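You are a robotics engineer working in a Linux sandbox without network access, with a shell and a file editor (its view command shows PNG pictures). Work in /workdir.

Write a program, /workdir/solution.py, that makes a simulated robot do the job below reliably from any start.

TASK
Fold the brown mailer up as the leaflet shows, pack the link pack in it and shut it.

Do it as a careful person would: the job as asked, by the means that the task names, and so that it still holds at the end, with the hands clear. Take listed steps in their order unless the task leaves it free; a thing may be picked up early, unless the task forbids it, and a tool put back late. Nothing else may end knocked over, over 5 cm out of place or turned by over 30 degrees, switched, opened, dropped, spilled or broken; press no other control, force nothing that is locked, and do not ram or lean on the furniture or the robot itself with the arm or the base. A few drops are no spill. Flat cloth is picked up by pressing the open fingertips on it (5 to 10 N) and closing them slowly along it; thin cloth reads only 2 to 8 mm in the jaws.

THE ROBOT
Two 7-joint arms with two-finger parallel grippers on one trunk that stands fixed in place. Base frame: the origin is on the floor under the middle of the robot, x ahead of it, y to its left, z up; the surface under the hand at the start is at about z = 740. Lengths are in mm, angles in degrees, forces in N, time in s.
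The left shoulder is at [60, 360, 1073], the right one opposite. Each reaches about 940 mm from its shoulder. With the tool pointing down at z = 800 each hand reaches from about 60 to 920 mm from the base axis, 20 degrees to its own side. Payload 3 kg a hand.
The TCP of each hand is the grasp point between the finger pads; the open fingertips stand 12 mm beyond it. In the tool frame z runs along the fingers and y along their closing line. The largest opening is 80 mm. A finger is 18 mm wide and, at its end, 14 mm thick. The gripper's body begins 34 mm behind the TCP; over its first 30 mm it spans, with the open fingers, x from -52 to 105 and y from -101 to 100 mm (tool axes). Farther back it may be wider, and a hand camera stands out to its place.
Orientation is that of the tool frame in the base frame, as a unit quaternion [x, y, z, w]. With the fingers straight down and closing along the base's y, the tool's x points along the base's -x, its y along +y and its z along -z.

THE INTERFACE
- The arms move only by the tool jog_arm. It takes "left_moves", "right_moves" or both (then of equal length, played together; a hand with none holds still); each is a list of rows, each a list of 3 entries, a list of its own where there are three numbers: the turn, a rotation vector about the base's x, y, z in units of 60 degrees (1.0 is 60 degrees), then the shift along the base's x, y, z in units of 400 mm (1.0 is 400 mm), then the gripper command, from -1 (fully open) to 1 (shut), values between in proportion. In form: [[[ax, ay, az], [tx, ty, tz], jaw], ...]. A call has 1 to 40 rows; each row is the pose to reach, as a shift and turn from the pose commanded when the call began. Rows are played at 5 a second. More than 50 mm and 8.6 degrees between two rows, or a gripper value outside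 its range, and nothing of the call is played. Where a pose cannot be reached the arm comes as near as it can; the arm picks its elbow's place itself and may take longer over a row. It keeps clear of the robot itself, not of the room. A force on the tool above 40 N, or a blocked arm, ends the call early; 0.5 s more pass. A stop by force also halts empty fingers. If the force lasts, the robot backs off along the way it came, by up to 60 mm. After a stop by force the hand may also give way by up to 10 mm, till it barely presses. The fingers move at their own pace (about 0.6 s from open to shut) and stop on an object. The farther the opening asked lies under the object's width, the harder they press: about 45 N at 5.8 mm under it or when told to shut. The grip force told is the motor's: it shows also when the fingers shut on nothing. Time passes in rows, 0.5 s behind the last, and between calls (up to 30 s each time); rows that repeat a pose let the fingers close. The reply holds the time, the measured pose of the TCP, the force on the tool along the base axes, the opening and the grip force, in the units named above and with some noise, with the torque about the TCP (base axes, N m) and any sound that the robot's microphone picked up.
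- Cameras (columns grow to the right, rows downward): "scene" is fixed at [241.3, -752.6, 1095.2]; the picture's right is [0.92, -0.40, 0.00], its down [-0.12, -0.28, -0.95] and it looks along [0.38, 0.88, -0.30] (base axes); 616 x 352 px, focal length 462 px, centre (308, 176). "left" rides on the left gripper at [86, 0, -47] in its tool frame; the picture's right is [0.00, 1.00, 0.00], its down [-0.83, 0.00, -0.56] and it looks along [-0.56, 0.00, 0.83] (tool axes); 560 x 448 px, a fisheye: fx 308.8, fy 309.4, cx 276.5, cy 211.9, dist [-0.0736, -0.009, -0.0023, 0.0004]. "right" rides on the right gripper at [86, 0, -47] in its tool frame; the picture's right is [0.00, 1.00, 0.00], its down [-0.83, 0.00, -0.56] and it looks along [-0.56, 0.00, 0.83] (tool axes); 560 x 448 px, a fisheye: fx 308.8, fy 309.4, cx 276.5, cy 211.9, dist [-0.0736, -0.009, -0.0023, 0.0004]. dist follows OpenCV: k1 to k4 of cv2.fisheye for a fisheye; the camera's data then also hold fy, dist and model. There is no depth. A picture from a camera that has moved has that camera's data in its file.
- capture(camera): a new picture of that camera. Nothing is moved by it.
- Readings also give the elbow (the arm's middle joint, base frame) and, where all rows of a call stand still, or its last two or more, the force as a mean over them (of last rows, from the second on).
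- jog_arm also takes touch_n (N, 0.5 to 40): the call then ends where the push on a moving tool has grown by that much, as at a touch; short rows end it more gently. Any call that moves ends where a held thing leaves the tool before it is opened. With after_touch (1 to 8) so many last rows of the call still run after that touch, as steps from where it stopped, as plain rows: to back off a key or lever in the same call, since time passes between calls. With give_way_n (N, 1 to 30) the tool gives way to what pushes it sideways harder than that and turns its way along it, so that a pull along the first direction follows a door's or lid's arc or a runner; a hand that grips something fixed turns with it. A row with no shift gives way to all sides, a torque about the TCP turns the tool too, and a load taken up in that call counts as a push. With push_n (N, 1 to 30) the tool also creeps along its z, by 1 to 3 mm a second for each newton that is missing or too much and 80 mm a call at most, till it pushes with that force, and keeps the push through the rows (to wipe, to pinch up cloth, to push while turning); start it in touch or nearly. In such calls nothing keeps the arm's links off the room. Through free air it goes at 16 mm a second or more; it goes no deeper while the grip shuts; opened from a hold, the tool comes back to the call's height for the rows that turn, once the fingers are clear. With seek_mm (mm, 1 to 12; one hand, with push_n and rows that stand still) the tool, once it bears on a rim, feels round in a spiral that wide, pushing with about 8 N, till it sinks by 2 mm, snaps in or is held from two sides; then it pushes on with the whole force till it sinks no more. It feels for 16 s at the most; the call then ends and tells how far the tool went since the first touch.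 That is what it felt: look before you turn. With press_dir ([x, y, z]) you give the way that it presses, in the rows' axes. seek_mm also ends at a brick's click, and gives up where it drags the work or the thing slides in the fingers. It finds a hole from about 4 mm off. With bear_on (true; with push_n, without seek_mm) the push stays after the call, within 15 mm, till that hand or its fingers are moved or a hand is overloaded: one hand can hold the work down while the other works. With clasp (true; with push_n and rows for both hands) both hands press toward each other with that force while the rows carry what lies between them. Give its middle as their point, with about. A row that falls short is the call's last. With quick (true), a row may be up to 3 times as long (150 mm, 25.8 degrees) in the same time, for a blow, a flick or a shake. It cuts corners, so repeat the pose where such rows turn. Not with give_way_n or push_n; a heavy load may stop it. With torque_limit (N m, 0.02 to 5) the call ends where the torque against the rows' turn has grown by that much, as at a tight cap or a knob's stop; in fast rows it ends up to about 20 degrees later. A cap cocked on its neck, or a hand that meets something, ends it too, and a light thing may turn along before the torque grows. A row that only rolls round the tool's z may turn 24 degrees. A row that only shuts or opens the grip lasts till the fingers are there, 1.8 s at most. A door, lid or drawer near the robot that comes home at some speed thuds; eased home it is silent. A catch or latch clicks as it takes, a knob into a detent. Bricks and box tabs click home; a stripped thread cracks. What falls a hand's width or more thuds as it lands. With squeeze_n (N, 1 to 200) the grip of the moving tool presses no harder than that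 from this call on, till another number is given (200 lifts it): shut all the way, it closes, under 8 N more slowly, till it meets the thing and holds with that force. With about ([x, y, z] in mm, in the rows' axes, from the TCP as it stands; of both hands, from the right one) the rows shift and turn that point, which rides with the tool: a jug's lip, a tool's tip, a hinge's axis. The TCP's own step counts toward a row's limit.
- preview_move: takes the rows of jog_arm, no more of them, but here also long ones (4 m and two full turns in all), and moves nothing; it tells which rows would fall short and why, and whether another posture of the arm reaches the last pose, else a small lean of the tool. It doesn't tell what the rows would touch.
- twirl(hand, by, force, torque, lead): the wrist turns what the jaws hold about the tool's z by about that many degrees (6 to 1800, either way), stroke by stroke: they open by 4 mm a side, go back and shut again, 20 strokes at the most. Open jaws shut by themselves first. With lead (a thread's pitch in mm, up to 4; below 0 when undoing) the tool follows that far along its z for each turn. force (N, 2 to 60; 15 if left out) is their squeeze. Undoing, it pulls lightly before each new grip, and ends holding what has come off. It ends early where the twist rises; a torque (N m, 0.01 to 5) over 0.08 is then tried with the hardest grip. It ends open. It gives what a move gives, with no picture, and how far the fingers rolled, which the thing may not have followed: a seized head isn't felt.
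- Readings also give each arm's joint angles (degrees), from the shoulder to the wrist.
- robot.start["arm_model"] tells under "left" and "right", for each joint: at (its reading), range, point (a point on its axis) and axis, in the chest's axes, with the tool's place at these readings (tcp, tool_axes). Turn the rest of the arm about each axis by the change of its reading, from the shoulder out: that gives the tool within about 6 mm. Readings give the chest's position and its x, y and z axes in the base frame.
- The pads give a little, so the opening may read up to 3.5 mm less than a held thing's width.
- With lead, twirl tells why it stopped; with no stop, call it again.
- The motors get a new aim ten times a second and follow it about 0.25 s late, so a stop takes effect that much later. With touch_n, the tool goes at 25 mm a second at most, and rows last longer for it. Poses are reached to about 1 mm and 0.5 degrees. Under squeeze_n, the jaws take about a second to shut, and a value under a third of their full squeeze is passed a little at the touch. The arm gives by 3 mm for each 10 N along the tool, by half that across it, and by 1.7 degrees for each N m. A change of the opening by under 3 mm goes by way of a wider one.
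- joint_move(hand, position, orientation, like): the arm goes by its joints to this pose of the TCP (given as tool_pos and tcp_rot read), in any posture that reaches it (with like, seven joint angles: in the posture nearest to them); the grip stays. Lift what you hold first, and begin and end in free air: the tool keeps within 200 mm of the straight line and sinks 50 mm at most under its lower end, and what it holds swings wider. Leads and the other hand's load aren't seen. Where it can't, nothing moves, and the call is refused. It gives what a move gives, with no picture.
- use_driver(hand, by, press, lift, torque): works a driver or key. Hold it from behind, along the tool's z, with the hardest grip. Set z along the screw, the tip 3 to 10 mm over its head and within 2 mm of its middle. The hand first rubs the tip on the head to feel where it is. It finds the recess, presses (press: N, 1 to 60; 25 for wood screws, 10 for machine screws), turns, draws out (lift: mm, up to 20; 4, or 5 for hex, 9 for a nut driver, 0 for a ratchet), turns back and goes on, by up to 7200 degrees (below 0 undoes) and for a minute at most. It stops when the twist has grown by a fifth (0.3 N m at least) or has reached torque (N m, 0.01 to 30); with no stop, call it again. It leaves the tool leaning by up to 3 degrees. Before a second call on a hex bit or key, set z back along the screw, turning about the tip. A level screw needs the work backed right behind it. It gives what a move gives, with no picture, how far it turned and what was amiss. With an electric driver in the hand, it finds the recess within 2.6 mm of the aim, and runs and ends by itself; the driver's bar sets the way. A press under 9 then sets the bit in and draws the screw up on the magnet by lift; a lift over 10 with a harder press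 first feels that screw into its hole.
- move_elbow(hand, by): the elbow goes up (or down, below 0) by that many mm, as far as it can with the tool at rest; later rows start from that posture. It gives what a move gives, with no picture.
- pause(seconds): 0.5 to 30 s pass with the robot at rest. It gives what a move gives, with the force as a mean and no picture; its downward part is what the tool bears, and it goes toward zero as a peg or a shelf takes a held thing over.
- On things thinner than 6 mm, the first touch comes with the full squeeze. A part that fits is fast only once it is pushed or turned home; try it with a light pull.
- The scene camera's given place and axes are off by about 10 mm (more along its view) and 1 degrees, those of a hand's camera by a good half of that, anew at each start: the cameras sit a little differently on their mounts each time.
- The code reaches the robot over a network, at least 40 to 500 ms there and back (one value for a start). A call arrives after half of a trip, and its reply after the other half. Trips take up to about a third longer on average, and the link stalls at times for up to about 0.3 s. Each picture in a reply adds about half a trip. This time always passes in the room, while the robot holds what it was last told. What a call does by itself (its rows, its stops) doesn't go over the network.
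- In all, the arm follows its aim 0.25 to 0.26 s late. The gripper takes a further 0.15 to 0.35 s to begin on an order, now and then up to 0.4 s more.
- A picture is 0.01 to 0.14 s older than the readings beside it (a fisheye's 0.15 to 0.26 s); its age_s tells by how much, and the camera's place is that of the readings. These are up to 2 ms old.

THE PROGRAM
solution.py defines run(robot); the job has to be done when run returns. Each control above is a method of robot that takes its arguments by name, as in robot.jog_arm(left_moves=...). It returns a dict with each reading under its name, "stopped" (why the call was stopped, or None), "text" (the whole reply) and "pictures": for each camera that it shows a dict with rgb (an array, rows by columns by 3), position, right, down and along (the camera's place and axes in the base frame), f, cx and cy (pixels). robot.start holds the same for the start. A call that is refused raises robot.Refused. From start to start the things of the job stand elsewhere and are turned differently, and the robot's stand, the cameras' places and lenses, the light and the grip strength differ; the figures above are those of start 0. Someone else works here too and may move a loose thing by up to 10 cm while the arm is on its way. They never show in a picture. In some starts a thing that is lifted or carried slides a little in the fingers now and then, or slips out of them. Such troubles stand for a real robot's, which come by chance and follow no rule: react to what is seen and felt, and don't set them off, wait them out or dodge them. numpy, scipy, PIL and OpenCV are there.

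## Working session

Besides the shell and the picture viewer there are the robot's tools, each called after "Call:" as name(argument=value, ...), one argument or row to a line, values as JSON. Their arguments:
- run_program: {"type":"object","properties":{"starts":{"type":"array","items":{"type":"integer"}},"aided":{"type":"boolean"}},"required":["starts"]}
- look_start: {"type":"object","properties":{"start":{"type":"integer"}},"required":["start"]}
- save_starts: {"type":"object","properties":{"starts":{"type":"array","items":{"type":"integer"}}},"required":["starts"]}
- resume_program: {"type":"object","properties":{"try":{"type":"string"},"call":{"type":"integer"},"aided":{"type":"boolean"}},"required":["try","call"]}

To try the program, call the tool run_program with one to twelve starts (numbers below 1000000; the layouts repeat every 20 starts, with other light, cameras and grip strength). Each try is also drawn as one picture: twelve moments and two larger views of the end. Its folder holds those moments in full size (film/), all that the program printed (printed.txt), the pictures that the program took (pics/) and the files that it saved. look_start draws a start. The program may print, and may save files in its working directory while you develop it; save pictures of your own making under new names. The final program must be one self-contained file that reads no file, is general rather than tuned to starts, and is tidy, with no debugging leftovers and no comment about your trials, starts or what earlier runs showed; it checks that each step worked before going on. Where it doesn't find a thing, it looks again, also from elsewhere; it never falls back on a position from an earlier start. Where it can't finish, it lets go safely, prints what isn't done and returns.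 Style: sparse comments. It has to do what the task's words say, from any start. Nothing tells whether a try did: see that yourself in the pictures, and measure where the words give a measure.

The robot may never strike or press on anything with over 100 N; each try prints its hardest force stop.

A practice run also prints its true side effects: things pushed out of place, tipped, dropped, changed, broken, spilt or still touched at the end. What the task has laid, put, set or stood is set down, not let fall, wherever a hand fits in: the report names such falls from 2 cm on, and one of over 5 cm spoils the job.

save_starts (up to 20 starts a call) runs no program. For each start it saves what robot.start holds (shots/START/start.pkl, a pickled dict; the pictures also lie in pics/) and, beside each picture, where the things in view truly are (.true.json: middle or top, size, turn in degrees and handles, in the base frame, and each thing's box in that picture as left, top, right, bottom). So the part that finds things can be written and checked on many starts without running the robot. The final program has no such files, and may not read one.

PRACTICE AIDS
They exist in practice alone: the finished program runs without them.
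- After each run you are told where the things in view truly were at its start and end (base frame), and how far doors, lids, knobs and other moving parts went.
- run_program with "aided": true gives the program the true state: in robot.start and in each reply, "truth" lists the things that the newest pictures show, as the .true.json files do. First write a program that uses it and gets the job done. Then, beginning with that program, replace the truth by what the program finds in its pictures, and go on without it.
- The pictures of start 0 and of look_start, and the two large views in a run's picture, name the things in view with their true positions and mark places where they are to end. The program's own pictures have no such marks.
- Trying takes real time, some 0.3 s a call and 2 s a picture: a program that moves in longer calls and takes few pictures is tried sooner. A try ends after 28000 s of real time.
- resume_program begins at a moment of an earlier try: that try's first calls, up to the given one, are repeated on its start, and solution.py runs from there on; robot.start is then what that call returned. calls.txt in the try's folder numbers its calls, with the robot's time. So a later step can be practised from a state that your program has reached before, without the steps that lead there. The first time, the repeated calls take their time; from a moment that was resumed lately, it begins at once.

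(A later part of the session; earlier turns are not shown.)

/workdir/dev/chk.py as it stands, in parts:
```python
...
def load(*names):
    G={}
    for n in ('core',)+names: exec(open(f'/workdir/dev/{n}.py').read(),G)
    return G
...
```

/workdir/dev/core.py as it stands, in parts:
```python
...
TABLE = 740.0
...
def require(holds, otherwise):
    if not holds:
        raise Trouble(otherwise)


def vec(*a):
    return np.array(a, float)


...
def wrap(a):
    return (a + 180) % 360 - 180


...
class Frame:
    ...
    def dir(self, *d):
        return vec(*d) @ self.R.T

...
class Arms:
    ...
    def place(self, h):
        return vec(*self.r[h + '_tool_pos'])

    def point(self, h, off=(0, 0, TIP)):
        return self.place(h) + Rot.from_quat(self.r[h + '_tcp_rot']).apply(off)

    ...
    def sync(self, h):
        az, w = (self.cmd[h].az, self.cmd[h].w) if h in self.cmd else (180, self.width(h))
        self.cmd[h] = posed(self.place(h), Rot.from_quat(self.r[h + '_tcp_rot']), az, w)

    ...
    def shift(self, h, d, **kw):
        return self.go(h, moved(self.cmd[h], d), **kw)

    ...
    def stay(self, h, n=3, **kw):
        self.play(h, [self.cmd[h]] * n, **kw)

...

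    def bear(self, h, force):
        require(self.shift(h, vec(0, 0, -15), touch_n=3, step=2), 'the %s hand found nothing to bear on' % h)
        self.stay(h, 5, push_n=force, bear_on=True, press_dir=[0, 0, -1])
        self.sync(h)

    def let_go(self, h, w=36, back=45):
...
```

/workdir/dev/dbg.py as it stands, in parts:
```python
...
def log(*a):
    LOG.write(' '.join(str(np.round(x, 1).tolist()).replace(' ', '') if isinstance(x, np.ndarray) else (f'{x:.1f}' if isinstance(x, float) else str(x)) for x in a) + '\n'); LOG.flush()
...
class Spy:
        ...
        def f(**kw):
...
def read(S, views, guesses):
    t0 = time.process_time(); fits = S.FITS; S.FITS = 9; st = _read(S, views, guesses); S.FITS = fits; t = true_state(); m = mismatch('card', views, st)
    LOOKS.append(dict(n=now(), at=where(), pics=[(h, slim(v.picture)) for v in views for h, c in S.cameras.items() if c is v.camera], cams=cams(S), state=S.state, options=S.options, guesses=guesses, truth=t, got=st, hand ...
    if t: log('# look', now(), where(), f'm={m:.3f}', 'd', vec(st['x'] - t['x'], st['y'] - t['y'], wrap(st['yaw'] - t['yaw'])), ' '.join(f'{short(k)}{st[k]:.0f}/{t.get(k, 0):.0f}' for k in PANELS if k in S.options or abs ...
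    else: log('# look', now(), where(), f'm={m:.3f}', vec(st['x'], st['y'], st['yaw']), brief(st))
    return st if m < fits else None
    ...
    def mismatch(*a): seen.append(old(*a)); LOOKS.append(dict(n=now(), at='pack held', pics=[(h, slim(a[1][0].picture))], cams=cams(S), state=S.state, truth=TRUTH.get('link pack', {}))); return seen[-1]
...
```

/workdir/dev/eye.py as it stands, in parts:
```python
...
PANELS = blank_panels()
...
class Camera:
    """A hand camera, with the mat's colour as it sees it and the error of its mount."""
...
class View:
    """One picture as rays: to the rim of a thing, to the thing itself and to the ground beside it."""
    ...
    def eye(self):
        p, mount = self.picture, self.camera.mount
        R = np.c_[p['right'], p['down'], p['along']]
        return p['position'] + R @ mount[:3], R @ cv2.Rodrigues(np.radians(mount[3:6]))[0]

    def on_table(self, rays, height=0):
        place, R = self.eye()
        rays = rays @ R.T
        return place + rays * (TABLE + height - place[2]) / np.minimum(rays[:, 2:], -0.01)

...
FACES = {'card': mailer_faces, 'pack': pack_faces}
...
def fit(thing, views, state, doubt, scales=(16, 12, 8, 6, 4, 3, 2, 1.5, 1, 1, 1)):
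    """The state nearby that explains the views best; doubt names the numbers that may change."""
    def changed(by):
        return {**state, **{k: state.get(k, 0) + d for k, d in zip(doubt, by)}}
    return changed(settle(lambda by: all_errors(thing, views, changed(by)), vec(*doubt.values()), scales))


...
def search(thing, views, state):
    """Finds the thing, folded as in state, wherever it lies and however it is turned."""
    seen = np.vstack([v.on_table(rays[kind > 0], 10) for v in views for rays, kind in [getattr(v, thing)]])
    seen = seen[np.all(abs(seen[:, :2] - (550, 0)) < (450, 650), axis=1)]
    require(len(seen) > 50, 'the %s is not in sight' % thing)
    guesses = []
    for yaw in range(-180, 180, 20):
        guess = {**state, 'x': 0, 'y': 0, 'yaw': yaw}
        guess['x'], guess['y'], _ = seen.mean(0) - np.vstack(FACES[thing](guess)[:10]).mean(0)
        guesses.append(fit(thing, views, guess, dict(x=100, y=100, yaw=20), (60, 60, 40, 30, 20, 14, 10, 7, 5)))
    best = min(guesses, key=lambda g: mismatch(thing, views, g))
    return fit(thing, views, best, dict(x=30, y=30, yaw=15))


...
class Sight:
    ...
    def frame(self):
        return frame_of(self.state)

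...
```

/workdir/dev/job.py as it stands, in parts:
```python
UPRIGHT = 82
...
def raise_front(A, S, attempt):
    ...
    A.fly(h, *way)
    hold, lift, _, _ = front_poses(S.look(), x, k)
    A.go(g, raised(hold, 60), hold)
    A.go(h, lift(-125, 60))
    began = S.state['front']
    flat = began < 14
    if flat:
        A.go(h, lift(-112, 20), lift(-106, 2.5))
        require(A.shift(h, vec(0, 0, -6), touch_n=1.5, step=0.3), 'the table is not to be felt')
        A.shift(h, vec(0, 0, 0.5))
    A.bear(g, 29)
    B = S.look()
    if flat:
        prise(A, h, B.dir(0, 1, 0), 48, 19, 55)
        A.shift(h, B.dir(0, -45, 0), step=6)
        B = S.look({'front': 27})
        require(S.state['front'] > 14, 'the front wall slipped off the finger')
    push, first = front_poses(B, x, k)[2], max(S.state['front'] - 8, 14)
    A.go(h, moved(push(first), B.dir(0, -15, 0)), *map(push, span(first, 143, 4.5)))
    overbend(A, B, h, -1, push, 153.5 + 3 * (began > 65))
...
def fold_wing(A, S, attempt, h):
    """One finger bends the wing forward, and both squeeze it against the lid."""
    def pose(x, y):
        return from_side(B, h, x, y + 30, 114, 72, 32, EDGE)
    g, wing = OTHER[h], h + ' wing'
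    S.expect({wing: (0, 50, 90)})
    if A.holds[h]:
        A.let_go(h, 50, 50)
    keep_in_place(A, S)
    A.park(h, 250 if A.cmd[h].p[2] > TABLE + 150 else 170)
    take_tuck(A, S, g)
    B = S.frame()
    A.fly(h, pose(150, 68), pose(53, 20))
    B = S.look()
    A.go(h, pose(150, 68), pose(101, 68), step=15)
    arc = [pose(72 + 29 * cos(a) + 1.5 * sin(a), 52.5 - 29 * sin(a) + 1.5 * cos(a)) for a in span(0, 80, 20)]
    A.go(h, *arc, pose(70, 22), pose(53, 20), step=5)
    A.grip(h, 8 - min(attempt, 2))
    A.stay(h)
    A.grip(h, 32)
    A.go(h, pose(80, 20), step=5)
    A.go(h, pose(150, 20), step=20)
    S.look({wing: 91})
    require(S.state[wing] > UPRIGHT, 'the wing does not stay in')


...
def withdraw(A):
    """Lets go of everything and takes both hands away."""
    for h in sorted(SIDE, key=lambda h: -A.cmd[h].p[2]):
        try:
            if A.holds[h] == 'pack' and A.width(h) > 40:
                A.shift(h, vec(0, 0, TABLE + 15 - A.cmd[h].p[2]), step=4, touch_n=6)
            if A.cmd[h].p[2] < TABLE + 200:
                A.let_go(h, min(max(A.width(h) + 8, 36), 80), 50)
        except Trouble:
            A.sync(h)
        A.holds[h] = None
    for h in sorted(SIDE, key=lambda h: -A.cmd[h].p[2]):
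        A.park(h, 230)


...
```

```bash
cd /workdir && ./lr 053_start2 20 130 | grep -v withdraw; echo; ./lr 053_start4 20 70 | grep -v 'withdraw:543'
```

```text
20 raise_front:100 R [24.5,-134.3,130.3] F [1,-1,0] w 79.9 |  [409,27] -142
# look 22 raise_front:101 m=0.006 d [1.4,0.5,0] F0/0 0.5s
23 raise_front:102 L [-25.5,15.4,16.6] F [0,0,0] w 79.9 |  [409,27] -142
24 raise_front:103 R [25.6,-133,59.5] F [0,1,0] w 0.3 |  [409,27] -142
25 raise_front:107 R [26.6,-114.7,2.1] F [0,0,-1] w 0.3 |  [409,27] -142
26 raise_front:108 R [25.7,-114.8,0.2] F [0,0,1] w 0.3 |  [409,27] -142
27 raise_front:109 R [25.7,-114.8,0.3] F [1,-1,0] w 0.3 |  [409,27] -142
28 raise_front:110 L [-25.6,15.1,8.7] F [0,0,1] w 79.9 |  [409,27] -142
29 raise_front:110 L [-25.7,15.2,8.3] F [2,-9,29] w 79.8 |  [409,27] -142
# look 31 raise_front:111 m=0.004 d [1.6,0.1,0.1] F0/0 0.2s
32 prise:65<113 R [26,-108.6,0.2] F [1,-2,-1] w 0.3 |  [410,27] -142
33 prise:66<113 R [26,-108.5,0.2] F [2,-3,1] w 0.3 |  [410,27] -142
34 prise:65<113 R [26.3,-107.8,1.2] F [0,-10,0] w 0.3 |  [410,26] -142
35 prise:66<113 R [26.4,-107.5,1.2] F [0,-8,1] w 0.3 |  [410,26] -142
36 prise:65<113 R [26.7,-106.5,2.2] F [2,-13,0] w 0.3 | F2 [411,25] -141
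37 prise:66<113 R [26.7,-106.1,2.2] F [3,-13,0] w 0.3 | F2 [411,25] -141
38 prise:65<113 R [27.1,-104.5,2.7] F [-1,1,1] w 0.3 |  [412,23] -141
! STOP 38 prise:65<113 row 3 (left hand): the force on the tool passed its limit at 40 N 
! TROUBLE 38 prise:65<113 row 3 (left hand): the force on the tool passed its limit at 40 N 
48  L [-132.2,-128,358.6] F [-1,1,-1] w 79.8 |  [412,23] -141
49  R [126.1,201,359] F [0,0,0] w 36 |  [412,23] -141
# look 51  m=0.003 d [1.7,0.4,-0.3] F0/1 0.3s
# pack 51  [503.9,255.6,-125.2] [502,256,755] 55
52 raise_front:98 R [226.6,321,277.9] F [0,0,0] w 36 |  [412,23] -141
53 raise_front:99 L [-24.6,15.5,120.9] F [0,-1,0] w 79.8 |  [412,23] -141
54 raise_front:100 R [297.8,7.8,95.5] F [0,0,0] w 36 |  [412,23] -141
55 raise_front:100 R [24.9,-133.6,130.2] F [0,1,0] w 36 |  [412,23] -141
# look 57 raise_front:101 m=0.007 d [1.3,1.2,-0.2] F0/1 0.5s
58 raise_front:102 L [-24.7,15.4,15.6] F [0,1,0] w 79.8 |  [412,23] -141
59 raise_front:103 R [25.9,-134.7,59.7] F [0,-1,0] w 0.3 |  [412,23] -141
60 raise_front:107 R [26,-114.3,2.1] F [-1,0,0] w 0.3 |  [412,23] -141
61 raise_front:108 R [24.9,-115.2,0.1] F [0,0,0] w 0.3 |  [412,23] -141
62 raise_front:109 R [24.9,-115.3,0.1] F [-1,0,0] w 0.3 |  [412,23] -141
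63 raise_front:110 L [-25.1,15.6,8.9] F [-1,1,0] w 79.8 |  [412,23] -141
64 raise_front:110 L [-25.2,15.6,8.5] F [1,-9,27] w 80 |  [412,23] -141
# look 66 raise_front:111 m=0.006 d [-0.3,1.4,-0.5] F0/1 0.5s
67 prise:65<113 R [25.3,-107.4,0.4] F [1,-1,0] w 0.3 |  [413,23] -141
68 prise:66<113 R [25.2,-107.3,0.4] F [0,-1,-1] w 0.3 |  [413,23] -141
69 prise:65<113 R [25.6,-107.2,0.5] F [2,-8,0] w 0.3 |  [413,23] -141
70 prise:66<113 R [25.8,-106.9,0.3] F [1,-8,1] w 0.3 |  [413,23] -141
71 prise:65<113 R [26.4,-105.9,1.2] F [3,-13,0] w 0.3 | F2 [413,22] -141
72 prise:66<113 R [26.4,-105.7,1.1] F [3,-12,-1] w 0.3 | F2 [413,22] -141
73 prise:65<113 R [26.6,-105,1.2] F [3,-16,0] w 0.3 | F2 [414,22] -141
74 prise:66<113 R [26.6,-104.7,1.2] F [3,-15,0] w 0.3 | F2 [414,21] -141
75 prise:65<113 R [26.9,-103.8,1.8] F [3,-16,0] w 0.3 | F3 [414,21] -141
76 prise:66<113 R [26.9,-103.6,1.8] F [3,-16,0] w 0.3 | F3 [415,21] -141
77 prise:65<113 R [26.9,-103.2,2.8] F [3,-18,1] w 0.3 | F4 [415,21] -140
78 prise:66<113 R [26.9,-103,2.8] F [3,-17,0] w 0.3 | F4 [415,20] -140
79 prise:74<113 R [25.3,-80.5,33.6] F [-1,0,0] w 0.3 | F14 [416,19] -140
80 raise_front:114 R [25.6,-125.9,33.8] F [0,-1,0] w 0.3 | F14 [416,19] -140
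# look 82 raise_front:115 m=0.008 d [0.6,1,-0.5] F13/14 2.0s
! TROUBLE 82 raise_front:116 the front wall slipped off the finger
92  L [-165,-45.1,358.2] F [0,0,0] w 80 | F14 [416,19] -140
93  R [38.6,202,358.6] F [0,1,0] w 36.2 | F14 [416,19] -140
# look 95  m=0.003 d [1.1,0.8,-0.5] F13/14 0.3s
# pack 95  [503.2,256.6,54.8] [502,256,755] 55
96 raise_front:98 L [-200.2,-211.2,278.4] F [0,0,0] w 80 | F14 [416,19] -140
97 raise_front:99 R [25.5,15.3,120.3] F [1,0,-1] w 36.2 | F14 [416,19] -140
98 raise_front:100 L [-24.9,-133.5,129.7] F [-1,0,0] w 80 | F14 [416,19] -140
# look 100 raise_front:101 m=0.017 d [1,0.9,-0.5] F13/14 1.9s
101 raise_front:102 R [24.5,16.6,17] F [0,0,0] w 79.9 | F14 [416,19] -140
102 raise_front:103 L [-25.1,-134.8,60.7] F [0,0,1] w 0 | F14 [416,19] -140
103 raise_front:107 L [-25.6,-114.6,2.2] F [0,-1,0] w 0 | F14 [416,19] -140
104 raise_front:108 L [-25.1,-115.7,0.4] F [1,0,1] w 0 | F14 [416,19] -140
105 raise_front:109 L [-25.1,-115.7,0.4] F [1,0,0] w 0 | F14 [416,19] -140
106 raise_front:110 R [23.9,16.3,9.2] F [1,0,1] w 79.9 | F14 [416,19] -140
107 raise_front:110 R [24,16.4,8.5] F [6,-1,29] w 79.6 | F14 [416,19] -140
# look 109 raise_front:111 m=0.013 d [1,1.9,-0.2] F13/14 1.5s
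110 prise:65<113 L [-25.2,-107.5,0.9] F [0,0,0] w 0 | F14 [416,19] -140
111 prise:66<113 L [-25.2,-107.6,0.9] F [0,0,0] w 0 | F14 [416,19] -140
112 prise:65<113 L [-24.9,-106.7,0] F [0,-4,2] w 0 | F14 [416,19] -140
113 prise:66<113 L [-24.9,-106.7,0] F [0,-5,1] w 0 | F14 [416,19] -140
114 prise:65<113 L [-25,-106.5,0.1] F [0,-13,3] w 0 | F14 [416,19] -140
115 prise:66<113 L [-25.1,-106.3,0.1] F [0,-13,3] w 0 | F14 [416,19] -140
116 prise:65<113 L [-25.2,-105.6,2.1] F [-2,-19,5] w 0 | F16 [417,19] -140
117 prise:66<113 L [-25.3,-105.3,1.7] F [-3,-17,5] w 0 | F15 [417,19] -140
118 prise:74<113 L [-24.2,-83.5,36] F [0,-4,-2] w 0 | F60 [417,19] -141
119 raise_front:114 L [-24.9,-127.1,37.3] F [1,0,0] w 0 | F28 [417,19] -141
# look 121 raise_front:115 m=0.011 d [0.8,0.9,0.4] F27/28 0.6s
122 raise_front:118 L [-25,-33.5,23.9] F [0,-7,5] w 0 | F137 lfe-5 rfe-5 [417,19] -141
123 overbend:81<119 L [-25.1,-29.8,19.9] F [1,-12,10] w 0 | F146 [417,19] -141
124 overbend:82<119 L [-25.2,-29.3,19.2] F [0,-11,8] w 0 | F147 [417,19] -141
125 overbend:81<119 L [-25.2,-24.9,16.7] F [-1,-16,6] w 0 | F154 lfe-53 rfe-53 [418,19] -141
126 overbend:82<119 L [-25.2,-21.2,17.6] F [-1,-8,5] w 0 | F155 lfe-59 rfe-59 [418,18] -141
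127 overbend:88<119 L [-25.1,-73.3,32.3] F [0,-1,1] w 0 | F89 [418,19] -141
128 raise_front:120 L [-24.7,-72.7,158.6] F [0,0,0] w 0 | F89 [418,19] -141
129 raise_front:120 L [-198,-212.2,278.7] F [0,0,0] w 0 | F89 [418,19] -141
130 raise_front:121 R [25.1,15.2,151.6] F [-1,0,0] w 79.8 | F89 [418,19] -141

# look 21 raise_front:101 m=0.007 d [0.2,0.3,0.2] F0/0 0.5s
22 raise_front:102 L [-25.4,16,16.3] F [0,0,0] w 80 |  [422,-69] -118
23 raise_front:103 R [26,-134.5,59.6] F [0,0,-1] w 0.1 |  [422,-69] -118
24 raise_front:107 R [23.6,-116.1,2.4] F [0,0,0] w 0.1 |  [422,-69] -118
25 raise_front:108 R [24,-115.7,0] F [0,0,1] w 0.1 |  [422,-69] -118
26 raise_front:109 R [24,-115.7,0] F [0,0,0] w 0.1 |  [422,-69] -118
27 raise_front:110 L [-25.9,15.4,8.9] F [0,0,0] w 80 |  [422,-69] -118
28 raise_front:110 L [-25.8,15.4,8.5] F [-4,-9,29] w 80 |  [422,-69] -118
# look 30 raise_front:111 m=0.007 d [1.6,0.3,0.5] F0/0 0.6s
31 prise:65<113 R [24.1,-111.3,0.2] F [1,0,0] w 5.3 |  [422,-69] -118
! STOP 31 prise:65<113 row 7 (right hand): the force on the tool passed its limit at 40 N 
! TROUBLE 31 prise:65<113 row 7 (right hand): the force on the tool passed its limit at 40 N 
32 withdraw:538 L [-24.9,14,9] F [0,0,0] w 80 |  [422,-69] -118
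! STOP 32 withdraw:538 row 1 (right hand): the force on the tool passed its limit at 40 N 
! TROUBLE 32 withdraw:538 row 1 (right hand): the force on the tool passed its limit at 40 N 
33 withdraw:538 R [24.3,-111.5,0.1] F [0,0,0] w 36 |  [422,-69] -118
34 withdraw:538 R [25,-109.4,50.5] F [1,0,0] w 36 |  [422,-69] -118
40  L [-252.7,-118.3,358.3] F [-1,-1,0] w 80 |  [422,-69] -118
41  R [120.7,75.6,358.8] F [1,-1,1] w 36 |  [422,-69] -118
# look 43  m=0.003 d [0.3,-0.4,0.3] F0/0 0.2s
# pack 43  [486.9,260.1,97.8] [486,260,755] -82
44 raise_front:98 R [259.1,153.2,277.9] F [0,0,-1] w 36 |  [422,-69] -118
45 raise_front:99 L [-24.6,15.3,120.9] F [0,0,0] w 80 |  [422,-69] -118
46 raise_front:100 R [231.1,-76.1,86] F [0,0,1] w 36 |  [422,-69] -118
47 raise_front:100 R [24.4,-133.8,130.4] F [1,0,0] w 36 |  [422,-69] -118
# look 49 raise_front:101 m=0.006 d [0.6,0.2,0.2] F0/0 0.5s
50 raise_front:102 L [-26.7,15,17] F [0,0,0] w 80 |  [422,-69] -118
51 raise_front:103 R [26.3,-133.8,59.7] F [1,-1,0] w 0 |  [422,-69] -118
52 raise_front:107 R [25.8,-115,2.7] F [0,-1,0] w 0 |  [422,-69] -118
53 raise_front:108 R [24.9,-114.6,0.2] F [0,0,0] w 0 |  [422,-69] -118
54 raise_front:109 R [25.6,-114.7,0.3] F [0,0,0] w 0 |  [422,-69] -118
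55 raise_front:110 L [-26.8,15.6,9.1] F [0,0,1] w 80 |  [422,-69] -118
56 raise_front:110 L [-26.8,15.7,8.6] F [-5,-9,28] w 80 |  [422,-69] -118
# look 58 raise_front:111 m=0.008 d [1.6,-0,0.5] F0/0 0.6s
59 prise:65<113 R [26,-109.4,0.5] F [-1,-2,0] w 0 |  [422,-69] -118
60 prise:66<113 R [26,-109.3,0.5] F [0,-3,0] w 0 |  [422,-69] -118
61 prise:65<113 R [26.1,-109.1,0.5] F [-1,-9,1] w 0 |  [423,-69] -118
62 prise:66<113 R [26.2,-108.9,0.5] F [0,-9,1] w 0 |  [423,-70] -118
63 prise:65<113 R [26.9,-107.9,0.5] F [1,-15,1] w 0 |  [423,-70] -118
64 prise:66<113 R [27,-107.6,0.5] F [3,-15,2] w 0 |  [424,-70] -118
65 prise:65<113 R [27.7,-106.4,0.6] F [1,-15,0] w 0 |  [424,-71] -117
66 prise:66<113 R [27.7,-106.2,0.6] F [4,-15,0] w 0 |  [425,-71] -117
67 prise:65<113 R [27.9,-105.7,0.6] F [4,-17,0] w 0 |  [425,-71] -117
68 prise:66<113 R [28.2,-105.2,0.9] F [3,-16,-1] w 0 |  [425,-71] -117
69 prise:65<113 R [28.4,-104.8,0.6] F [3,-19,0] w 0 |  [426,-72] -117
70 prise:66<113 R [28.5,-104.7,0.6] F [3,-17,0] w 0 |  [426,-72] -117
```

```bash
cd /workdir && ls runs/053_start4 runs/053_start4/film | head -40; cat runs/053_start4/printed.txt | head; sed -n 28,36p runs/053_start4/calls.txt | cut -c1-300; python3 - <<'E'
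import pickle
H=pickle.load(open('runs/053_start4/hist.pkl','rb'))
for i in (25,26,31,32): print(i,H[i]['stopped'],H[i]['right_tool_pos'],H[i]['right_ft_force'],H[i]['right_wrist_torque'])
H=pickle.load(open('runs/053_start2/hist.pkl','rb'))
for i in range(29,39): print(i,H[i]['stopped'],H[i]['left_tool_pos'],H[i]['left_ft_force'],H[i]['right_ft_force'])
E
```

```text
runs/053_start4:
calls.txt
film
film.png
hist.pkl
log.txt
looks.pkl
pics
printed.txt
snaps.pkl
solution.py

runs/053_start4/film:
00_0s.png
01_25s.png
02_68s.png
03_93s.png
04_118s.png
05_156s.png
06_222s.png
07_290s.png
08_365s.png
09_454s.png
10_621s.png
11_730s.png
28 58.7 s jog_arm
29 58.8 s capture
30 59.1 s capture
31 61.8 s jog_arm
32 62.5 s jog_arm
33 63.7 s jog_arm
34 65.3 s jog_arm
35 68.4 s jog_arm
36 71.2 s joint_move
25 stopped in row 14 (right hand): the force on the tool changed by as much as was asked; the commanded pose now lies on the row's line, as far along as the tool got [308.9, -36.1, 752.3] [-0.4, -0.2, 0.6] [0.03, 0.0, 0.04]
26 None [308.9, -36.1, 752.3] [-0.4, -0.3, 0.0] [0.0, 0.05, -0.01]
31 stopped in row 7 (right hand): the force on the tool passed its limit at 40 N (the readings are from after the stop); the commanded pose is now the measured one [313.9, -38.9, 752.5] [-0.4, -0.6, 0.2] [0.01, -0.01, -0.03]
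32 stopped in row 1 (right hand): the force on the tool passed its limit at 40 N (the readings are from after the stop); the commanded pose is now the measured one [313.6, -39.1, 752.9] [-0.3, -0.7, 1.0] [-0.02, 0.01, 0.01]
29 None [445.1, 24.8, 757.4] [-6.7, 5.9, 28.9] [-0.5, 0.7, 0.1]
30 None [445.1, 24.8, 757.4] [-6.7, 5.9, 28.9] [-0.5, 0.7, 0.1]
31 None [445.1, 24.8, 757.4] [-6.7, 5.9, 28.9] [-0.5, 0.7, 0.1]
32 None [445.2, 24.7, 757.4] [-6.6, 7.0, 28.3] [-1.8, 1.1, -1.4]
33 None [445.3, 24.6, 757.4] [-6.3, 6.2, 27.9] [-3.5, 1.6, 0.6]
34 None [445.5, 24.3, 757.6] [-5.1, 4.6, 27.3] [-6.0, 8.2, -0.4]
35 None [445.6, 24.1, 757.6] [-5.3, 5.8, 27.8] [-5.1, 6.7, 0.9]
36 None [446.0, 23.5, 757.6] [-3.7, 5.9, 28.5] [-9.8, 8.5, -0.2]
37 None [446.2, 23.3, 757.6] [-4.5, 5.2, 29.5] [-10.0, 8.6, -0.3]
38 stopped in row 3 (left hand): the force on the tool passed its limit at 40 N (the readings are from after the stop); the commanded pose is now the measured one [448.1, 22.2, 758.0] [1.3, 0.3, 3.3] [1.1, -0.4, 0.6]
```

```bash
cd /workdir && for d in runs/05[123]_*; do echo "# $d"; grep -E 'raise_front:10[789]|prise:(66|74)|raise_front:114' $d/log.txt | awk '{printf "%s %s %s %s; ", substr($3,1,3)substr($3,length($3)-6), $5, $7, ($11 ~ /^F/ ? $11 : "")}' | sed 's/rai[a-z]*:/ /g; s/pri[a-z_:0-9]*//g'; echo; done | cut -c1-620
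```

```text
# runs/051_start16

# runs/052_start0
 107 [-25.3,-115.7,2.3] [-1,1,1] ;  108 [-24.2,-115.0,0.2] [1,0,0] ;  109 [-24.3,-115.1,0.2] [1,-1,0] ;  [-24.1,-108.3,0.7] [0,-2,-1] ;  [-24.2,-108.2,1.1] [0,-8,-1] ;  [-24.1,-108.0,2.1] [-2,-13,0] ;  [-23.8,-107.7,2.9] [-2,-17,0] F2;  [-23.9,-107.4,3.6] [-4,-18,0] F3;  114 [-23.2,-125.7,36.8] [0,1,0] F24; 
# runs/052_start10
 107 [-24.7,-114.8,3.6] [-1,0,0] ;  108 [-25.0,-114.8,0.2] [0,-1,0] ;  109 [-25.1,-114.8,0.2] [0,0,0] ;  [-24.5,-108.3,0.3] [0,-3,0] ;  [-24.5,-108.2,0.2] [-1,-11,2] ;  [-24.6,-107.9,0.3] [0,-19,0] ;  114 [-24.1,-129.0,36.5] [0,-1,0] F23; 
# runs/052_start13
 107 [-23.8,-114.1,1.7] [0,0,0] ;  108 [-25.3,-115.1,0.3] [0,0,0] ;  109 [-25.3,-115.0,0.3] [1,1,-1] ;  [-24.2,-109.0,0.2] [0,0,0] ;  [-23.4,-108.6,0.5] [1,-4,0] ;  [-23.5,-108.3,0.5] [-2,-10,2] ;  [-24.3,-106.6,1.2] [-2,-14,0] ;  [-24.5,-106.0,0.7] [-2,-15,0] ;  [-24.9,-104.8,0.7] [-5,-19,1] ;  114 [-22.7,-124.7,36.3] [0,0,0] F22; 
# runs/052_start4
 107 [25.2,-115.1,2.3] [0,0,1] ;  108 [24.4,-115.3,0.5] [0,0,0] ;  109 [24.4,-115.3,0.5] [0,0,1] ;  [24.8,-108.2,0.8] [0,0,0] ;  [24.9,-108.0,0.7] [2,-9,4] ;  [25.4,-107.0,0.8] [3,-14,1] ;  [26.3,-104.8,2.1] [4,-16,-1] F2;  [26.4,-104.3,2.1] [4,-17,0] F2;  [26.6,-103.1,2.3] [3,-18,0] F2;  114 [24.7,-124.1,37.5] [0,-1,0] F15;  107 [25.5,-114.9,3.1] [1,-1,-1] F15;  108 [25.5,-115.2,0.3] [0,0,1] F15;  109 [25.5,-115.0,1.6] [0,-1,-1] F15;  [26.2,-107.7,1.7] [0,0,0] F15;  [26.7,-106.0,2.1] [-1,-4,1] F16;  [27.2,-104.8,3.0] [1,-11,3] F17;  [27.4,-103.8,4.0] [3,-16,5] F18;  [27.6,-103.1,4.6] [5,-17,4] F19;  [27.8,-101.3
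# runs/053_start1
 107 [24.6,-115.5,3.2] [0,0,0] ;  108 [24.7,-115.2,0.2] [0,1,0] ;  109 [24.8,-115.5,1.3] [0,0,0] ;  [25.9,-108.3,1.0] [0,0,0] ;  [26.5,-106.9,0.9] [-2,-7,1] ;  [26.5,-106.1,1.0] [-1,-14,1] ;  [26.7,-105.5,1.0] [0,-16,3] ;  [27.0,-104.6,1.1] [2,-16,0] ;  [27.3,-103.8,1.4] [1,-18,0] ;  [27.0,-82.2,41.0] [0,-10,9] F56;  114 [25.7,-124.5,39.0] [-1,0,0] F25; 
# runs/053_start11
 107 [26.0,-114.6,3.5] [0,0,0] ;  108 [25.6,-114.0,0.3] [0,0,1] ;  109 [25.6,-114.1,0.2] [1,1,0] ;  [25.6,-109.7,0.2] [1,-2,2] ;  [25.8,-109.1,0.1] [2,-11,5] ;  [27.0,-106.7,0.1] [4,-15,-1] ;  [27.0,-105.5,0.5] [4,-16,0] ;  [26.9,-105.2,0.8] [4,-16,0] ;  [27.4,-104.4,1.0] [3,-18,1] ;  [25.9,-84.7,39.5] [2,-13,10] F52;  114 [25.6,-126.6,37.8] [0,0,0] F23; 
# runs/053_start14
 107 [24.3,-115.4,0.9] [0,0,0] ;  108 [24.6,-114.5,0.2] [0,1,1] ;  109 [24.2,-115.3,1.0] [-1,0,1] ;  [24.4,-110.6,0.9] [1,-7,0] ;  [24.6,-110.3,0.7] [1,-16,1] ;  [24.8,-110.3,1.6] [2,-18,0] ;  [25.3,-90.9,39.4] [-1,-12,9] F52;  114 [24.7,-131.8,37.5] [0,0,0] F22; 
# runs/053_start17
 107 [-22.7,-114.8,3.8] [0,1,0] ;  108 [-25.0,-114.9,0.1] [-1,0,0] ;  109 [-25.0,-114.9,0.1] [-1,0,1] ;  [-24.9,-109.2,0.4] [-1,-3,1] ;  [-25.0,-109.0,0.4] [-2,-13,4] ;  [-26.1,-107.6,0.6] [-3,-14,1] ;  [-27.0,-106.5,0.3] [-4,-19,1] ;  [-25.5,-85.5,40.4] [1,-10,6] F53;  114 [-24.9,-126.5,37.7] [0,-1,0] F23; 
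# runs/053_start2
 107 [26.6,-114.7,2.1] [0,0,-1] ;  108 [25.7,-114.8,0.2] [0,0,1] ;  109 [25.7,-114.8,0.3] [1,-1,0] ;  [26.0,-108.5,0.2] [2,-3,1] ;  [26.4,-107.5,1.2] [0,-8,1] ;  [26.7,-106.1,2.2] [3,-13,0] F2;  107 [26.0,-114.3,2.1] [-1,0,0] ;  108 [24.9,-115.2,0.1] [0,0,0] ;  109 [24.9,-115.3,0.1] [-1,0,0] ;  [25.2,-107.3,0.4] [0,-1,-1] ;  [25.8,-106.9,0.3] [1,-8,1] ;  [26.4,-105.7,1.1] [3,-12,-1] F2;  [26.6,-104.7,1.2] [3,-15,0] F2;  [26.9,-103.6,1.8] [3,-16,0] F3;  [26.9,-103.0,2.8] [3,-17,0] F4;  [25.3,-80.5,33.6] [-1,0,0] F14;  114 [25.6,-125.9,33.8] [0,-1,0] F14;  107 [-25.6,-114.6,2.2] [0,-1,0] F14;  108 [-25.1,-115.7,0.4
# runs/053_start4
 107 [23.6,-116.1,2.4] [0,0,0] ;  108 [24.0,-115.7,0.0] [0,0,1] ;  109 [24.0,-115.7,0.0] [0,0,0] ;  107 [25.8,-115.0,2.7] [0,-1,0] ;  108 [24.9,-114.6,0.2] [0,0,0] ;  109 [25.6,-114.7,0.3] [0,0,0] ;  [26.0,-109.3,0.5] [0,-3,0] ;  [26.2,-108.9,0.5] [0,-9,1] ;  [27.0,-107.6,0.5] [3,-15,2] ;  [27.7,-106.2,0.6] [4,-15,0] ;  [28.2,-105.2,0.9] [3,-16,-1] ;  [28.5,-104.7,0.6] [3,-17,0] ;  [26.5,-84.0,39.9] [2,-13,12] F52;  114 [26.0,-124.6,37.0] [1,0,0] F23; 
# runs/053_start7
 107 [26.6,-114.6,2.9] [1,-1,1] ;  108 [26.0,-114.9,0.0] [0,0,0] ;  109 [25.2,-115.6,0.3] [0,-1,0] ;  [25.4,-109.8,0.7] [0,1,0] ;  [25.4,-109.3,0.3] [1,-10,2] ;  [25.6,-108.5,0.4] [0,-16,1] ;  [26.0,-107.7,0.5] [1,-17,0] ;  [26.1,-107.4,0.3] [1,-18,2] ;  [25.2,-86.5,40.0] [3,-14,12] F54;  114 [25.7,-128.0,36.6] [-1,0,-1] F23; 
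# runs/053_start8
 107 [-26.4,-115.3,3.3] [0,1,0] ;  108 [-25.3,-115.5,0.3] [0,1,1] ;  109 [-25.4,-115.6,0.3] [-1,-1,0] ;  [-25.2,-109.7,0.4] [-1,-4,0] ;  [-25.3,-109.6,0.8] [0,-11,0] ;  [-25.4,-109.3,0.9] [-3,-17,0] ;  [-25.7,-108.9,0.9] [-2,-20,0] ;  [-25.2,-89.9,39.0] [-4,-13,10] F52;  114 [-24.1,-128.6,36.2] [0,0,-1] F22; 
```

```bash
cd /workdir && ls runs/053_start17/pics | head -12; cat mont | head -20; ./lr 053_start17 0 30 | cut -c1-100 | head -24
```

```text
000_left.json
000_left.png
000_right.json
000_right.png
000_scene.json
000_scene.png
003_left.json
003_left.png
004_right.json
004_right.png
011_left.json
011_left.png
#!/usr/bin/env python3
import sys,glob,cv2,numpy as np,os
run=sorted(glob.glob('/workdir/runs/*'))[-1] if sys.argv[1]=='-' else glob.glob('/workdir/runs/'+sys.argv[1]+'*')[0]
pat=sys.argv[2]; cols=int(sys.argv[3]); sc=float(sys.argv[4]) if len(sys.argv)>4 else 1
f=[x for x in sorted(glob.glob(run+'/'+pat)) if '/000_' not in x and not x.endswith('json')]
if len(sys.argv)>5: f=eval('f['+sys.argv[5]+']')
crop=eval(sys.argv[6]) if len(sys.argv)>6 else None
im=[cv2.imread(x) for x in f]
if crop: im=[i[crop[1]:crop[3],crop[0]:crop[2]] for i in im]
H=max(i.shape[0] for i in im); W=max(i.shape[1] for i in im); out=[]
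for x,i in zip(f,im):
    o=np.zeros((H,W,3),np.uint8); o[:i.shape[0],:i.shape[1]]=np.clip(i*min(2,230/np.percentile(i,99)),0,255)
    o=cv2.resize(o,None,fx=sc,fy=sc,interpolation=cv2.INTER_AREA if sc<1 else cv2.INTER_CUBIC); cv2.putText(o,os.path.basename(x)[:-4],(3,14),0,.5,(0,255,255),1); out.append(o)
while len(out)%cols: out.append(out[0]*0)
cv2.imwrite('/workdir/dev/t.png',np.vstack([np.hstack(out[i:i+cols]) for i in range(0,len(out),cols)]))
print(run,len(f))
1 survey:11 L [435.9,209.9,358.9] F [0,-1,0] w 79.8 |  [598,-18] -131
2 survey:11 R [435.6,-210,358.3] F [1,0,0] w 80.2 |  [598,-18] -131
! TROUBLE 4 survey:13 the blank is not to be made out
5 withdraw:543 L [436.6,310.1,278.2] F [0,0,0] w 79.8 |  [598,-18] -131
6 withdraw:543 R [436.2,-370.2,277.7] F [0,0,1] w 80.2 |  [598,-18] -131
7 survey:11 L [515.1,159.9,358.9] F [0,0,0] w 79.8 |  [598,-18] -131
8 survey:11 R [515.8,-159.9,358.6] F [0,0,0] w 80.2 |  [598,-18] -131
11 survey:15 R [436.3,-370.6,277.7] F [0,-1,-1] w 80.2 |  [598,-18] -131
12 survey:19 L [544,-67.8,211.9] F [-1,0,0] w 79.8 |  [598,-18] -131
14 survey:19 L [488.4,-58.3,212.2] F [-1,0,0] w 79.8 |  [598,-18] -131
16 survey:21 L [436.5,310.4,278.2] F [0,0,0] w 79.8 |  [598,-18] -131
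17 survey:19 R [543.5,-11.8,211.7] F [1,0,-1] w 80.2 |  [598,-18] -131
19 survey:19 R [488.3,-21.5,211.9] F [1,1,0] w 80.2 |  [598,-18] -131
21 survey:21 R [436.7,-370.2,277.6] F [-2,0,0] w 80.2 |  [598,-18] -131
# pack 21 survey:25 [578.2,336.8,-103.9] [580,340,755] -104
22 raise_front:99 R [24.9,15.4,120.8] F [1,0,0] w 80.2 |  [598,-18] -131
23 raise_front:100 L [-24.7,-134.5,129.5] F [0,0,2] w 79.8 |  [598,-18] -131
# look 25 raise_front:101 m=0.008 d [-0,0,-0.1] F0/0 0.5s
26 raise_front:102 R [26.1,14.4,16.4] F [1,-1,-1] w 80.2 |  [598,-18] -131
27 raise_front:103 L [-23.7,-134.4,60.9] F [0,0,1] w 0 |  [598,-18] -131
28 raise_front:107 L [-22.7,-114.8,3.8] F [0,1,0] w 0 |  [598,-18] -131
29 raise_front:108 L [-25,-114.9,0.1] F [-1,0,0] w 0 |  [598,-18] -131
30 raise_front:109 L [-25,-114.9,0.1] F [-1,0,1] w 0 |  [598,-18] -131
```

```bash
cd /workdir && cat > dev/t17.py <<'E'
import json,sys,numpy as np,cv2
src=''.join(open(f'/workdir/dev/{n}.py').read() for n in('core','eye','job')); exec(src)
def pic(f):
    j=json.load(open(f+'.json')); 
    j={k:(np.array(v) if isinstance(v,list) else v) for k,v in j.items()}
    j['rgb']=cv2.imread(f+'.png')[...,::-1].copy(); return j
run=sys.argv[1]; import glob
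fs=[f[:-4] for f in sorted(glob.glob(f'/workdir/runs/{run}/pics/*.png')) if '/000_' not in f][:2]
ps=[pic(f) for f in fs]
views=[View(Camera(p),p,None) for p in ps]
st=search('card',views,dict.fromkeys(PANELS,0)); print({k:round(st[k],1) for k in('x','y','yaw')},mismatch('card',views,st))
out=[]
for v,p in zip(views,ps):
    im=p['rgb'][...,::-1].copy()
    rays,kind=v.card
    th=np.arccos(rays[:,2]); r=th*np.polyval([*p['dist'][::-1],1],th*th); d=rays[:,:2]/np.linalg.norm(rays[:,:2],axis=1,keepdims=True)*r[:,None]*(p['f'],p['fy'])+(p['cx'],p['cy'])
    for (u,w),k in zip(d,kind): cv2.circle(im,(int(u),int(w)),1,{0:(0,0,255),1:(0,255,0),-1:(255,0,0)}[k],-1)
    out.append(im)
cv2.imwrite('/workdir/dev/t.png',np.hstack(out))
E
python3 dev/t17.py 053_start17
```

```text
{'x': np.float64(583.3), 'y': np.float64(-101.5), 'yaw': np.float64(-26.6)} 0.2924427096401168
```

View /workdir/dev/t.png

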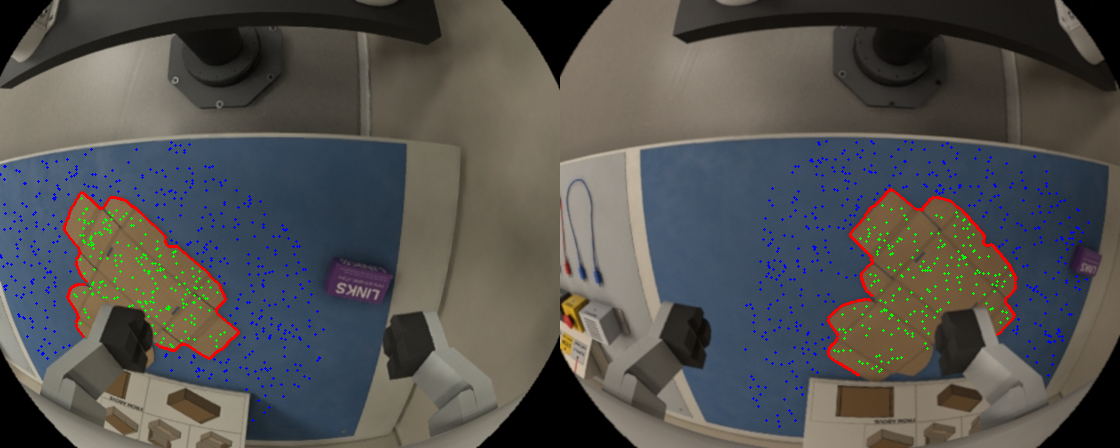

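```bash
cd /workdir && cat > dev/t18.py <<'E'
import json,sys,re,time,numpy as np,cv2,glob
src=''.join(open(f'/workdir/dev/{n}.py').read() for n in('core','eye','job')); exec(src)
def pic(f):
    j=json.load(open(f+'.json')); 
    j={k:(np.array(v) if isinstance(v,list) else v) for k,v in j.items()}
    j['rgb']=cv2.imread(f+'.png')[...,::-1].copy(); return j
for run in sorted(glob.glob('/workdir/runs/05[23]_*')):
    fs=[f[:-4] for f in sorted(glob.glob(f'{run}/pics/*.png')) if '/000_' not in f][:2]
    views=[View(Camera(p),p,None) for p in map(pic,fs)]
    l=[l for l in open(run+'/log.txt') if 'survey' in l][0]; x,y,yaw=map(float,re.search(r'\|\s+\[(.*?), (.*?),.*\] (.*)',l).groups())
    thing='card'; state=dict.fromkeys(PANELS,0)
    seen = np.vstack([v.on_table(rays[kind > 0], 10) for v in views for rays, kind in [getattr(v, thing)]])
    seen = seen[np.all(abs(seen[:, :2] - (550, 0)) < (450, 650), axis=1)]
    for name,mid,scales in (('old',lambda g:np.vstack(FACES[thing](g)[:10]).mean(0),(60, 60, 40, 30, 20, 14, 10, 7, 5)),('new',lambda g:np.vstack(FACES[thing](g)).mean(0),(60, 60, 40, 30, 20, 14, 10, 7, 5)),('new2',lambda g:np.vstack(FACES[thing](g)).mean(0),(30,30,20,20,14,10,7,5,5))):
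        ok=[];t0=time.time()
        for a in range(-180,180,20):
            g={**state,'x':0,'y':0,'yaw':a}; g['x'],g['y'],_=seen.mean(0)-mid(g)
            g=fit(thing, views, g, dict(x=100, y=100, yaw=20), scales)
            if np.hypot(g['x']-x,g['y']-y)<15 and abs(wrap(g['yaw']-yaw))<5: ok.append(int(wrap(a-yaw)))
        print(run[-11:],name,sorted(ok),round(time.time()-t0,1))
E
python3 dev/t18.py
```

```text
/052_start0 old [-19, 1] 2.5
/052_start0 new [-19, 1] 2.8
/052_start0 new2 [-19, 1] 2.5
052_start10 old [-18, 2] 3.2
052_start10 new [-18, 2] 3.2
052_start10 new2 [-18, 2] 2.9
052_start13 old [-8] 2.5
052_start13 new [-8, 12] 2.8
052_start13 new2 [-8, 12] 3.1
/052_start4 old [-2, 18] 3.3
/052_start4 new [-22, -2, 18] 2.9
/052_start4 new2 [-22, -2, 18] 2.5
/053_start1 old [-16, 4] 2.6
/053_start1 new [-16, 4] 2.7
/053_start1 new2 [-16, 4] 2.7
053_start11 old [-13, 7] 2.4
053_start11 new [-13, 7] 2.3
053_start11 new2 [-13, 7] 2.8
053_start14 old [-9, 11] 2.8
053_start14 new [-9, 11] 2.6
053_start14 new2 [-9, 11] 2.6
053_start17 old [] 2.7
053_start17 new [-9, 11] 3.7
053_start17 new2 [-9, 11] 3.4
/053_start2 old [-18, 2, 22] 2.7
/053_start2 new [-18, 2, 22] 3.6
/053_start2 new2 [-18, 2, 22] 2.6
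/053_start4 old [-2, 18] 2.7
/053_start4 new [-22, -2, 18] 2.3
/053_start4 new2 [-2, 18] 2.6
/053_start7 old [8] 2.5
/053_start7 new [-12, 8] 2.5
/053_start7 new2 [-12, 8] 2.3
/053_start8 old [-12, 8] 3.3
/053_start8 new [-12, 8] 3.7
/053_start8 new2 [-12, 8] 3.4
```

```bash
cd /workdir && mkdir -p dev/v053 && cp dev/{core,eye,job}.py dev/v053/ && python3 - <<'E'
import re
def sub(f,a,b):
    s=open(f).read(); assert s.count(a)==1,(f,a,s.count(a)); open(f,'w').write(s.replace(a,b))
sub('dev/core.py','''    def bear(self, h, force):
        require(self.shift(h, vec(0, 0, -15), touch_n=3, step=2), 'the %s hand found nothing to bear on' % h)
        self.stay(h, 5, push_n=force, bear_on=True, press_dir=[0, 0, -1])
        self.sync(h)
''','''    def bear(self, h, force, way=(0, 0, -1)):
        require(self.shift(h, vec(0, 0, -15), touch_n=3, step=2), 'the %s hand found nothing to bear on' % h)
        self.stay(h, 5, push_n=force, bear_on=True, press_dir=(way / np.linalg.norm(way)).tolist())
        self.sync(h)

    def skim(self, h):
        """Feels for the table and lifts the fingertips just clear of it."""
        require(self.shift(h, vec(0, 0, -6), touch_n=1.5, step=0.3), 'the table is not to be felt')
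        level = self.place(h)[2]
        while self.place(h)[2] < level + 0.25:
            self.shift(h, vec(0, 0, 0.4))
''')
sub('dev/job.py','''        require(A.shift(h, vec(0, 0, -6), touch_n=1.5, step=0.3), 'the table is not to be felt')
        A.shift(h, vec(0, 0, 0.5))
    A.bear(g, 29)
''','''        A.skim(h)
    # The holder draws the blank toward the lifter, so that it does not slide away from it.
    A.bear(g, 29, S.frame().dir(0, -0.45, -1))
''')
sub('dev/job.py',"require(S.state[wing] > UPRIGHT,","require(S.state[wing] > 72,")
sub('dev/job.py','''            if A.cmd[h].p[2] < TABLE + 200:
''','''            if A.point(h)[2] < TABLE + 2:
                A.shift(h, vec(0, 0, 4))
            if A.cmd[h].p[2] < TABLE + 200:
''')
sub('dev/eye.py',"for yaw in range(-180, 180, 20):","for yaw in range(-180, 180, 12):")
sub('dev/eye.py',"np.vstack(FACES[thing](guess)[:10]).mean(0)","np.vstack(FACES[thing](guess)).mean(0)")
E
UPTO=1 ./mkd
```

```text
(no output)
```

```bash
cd /workdir && ./mkd && python3 dev/dry.py 3 2>&1 | tail -5
```

```text
== 3 (('left', 25, -1), 2) [[480, -75], [480, -75], [480, -136], [480, -75]] calls 255 ['pack_in: the pack does not go down into the box']
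   raise_front | LR 9.6 @overbend:81 L:body-R:cam
```

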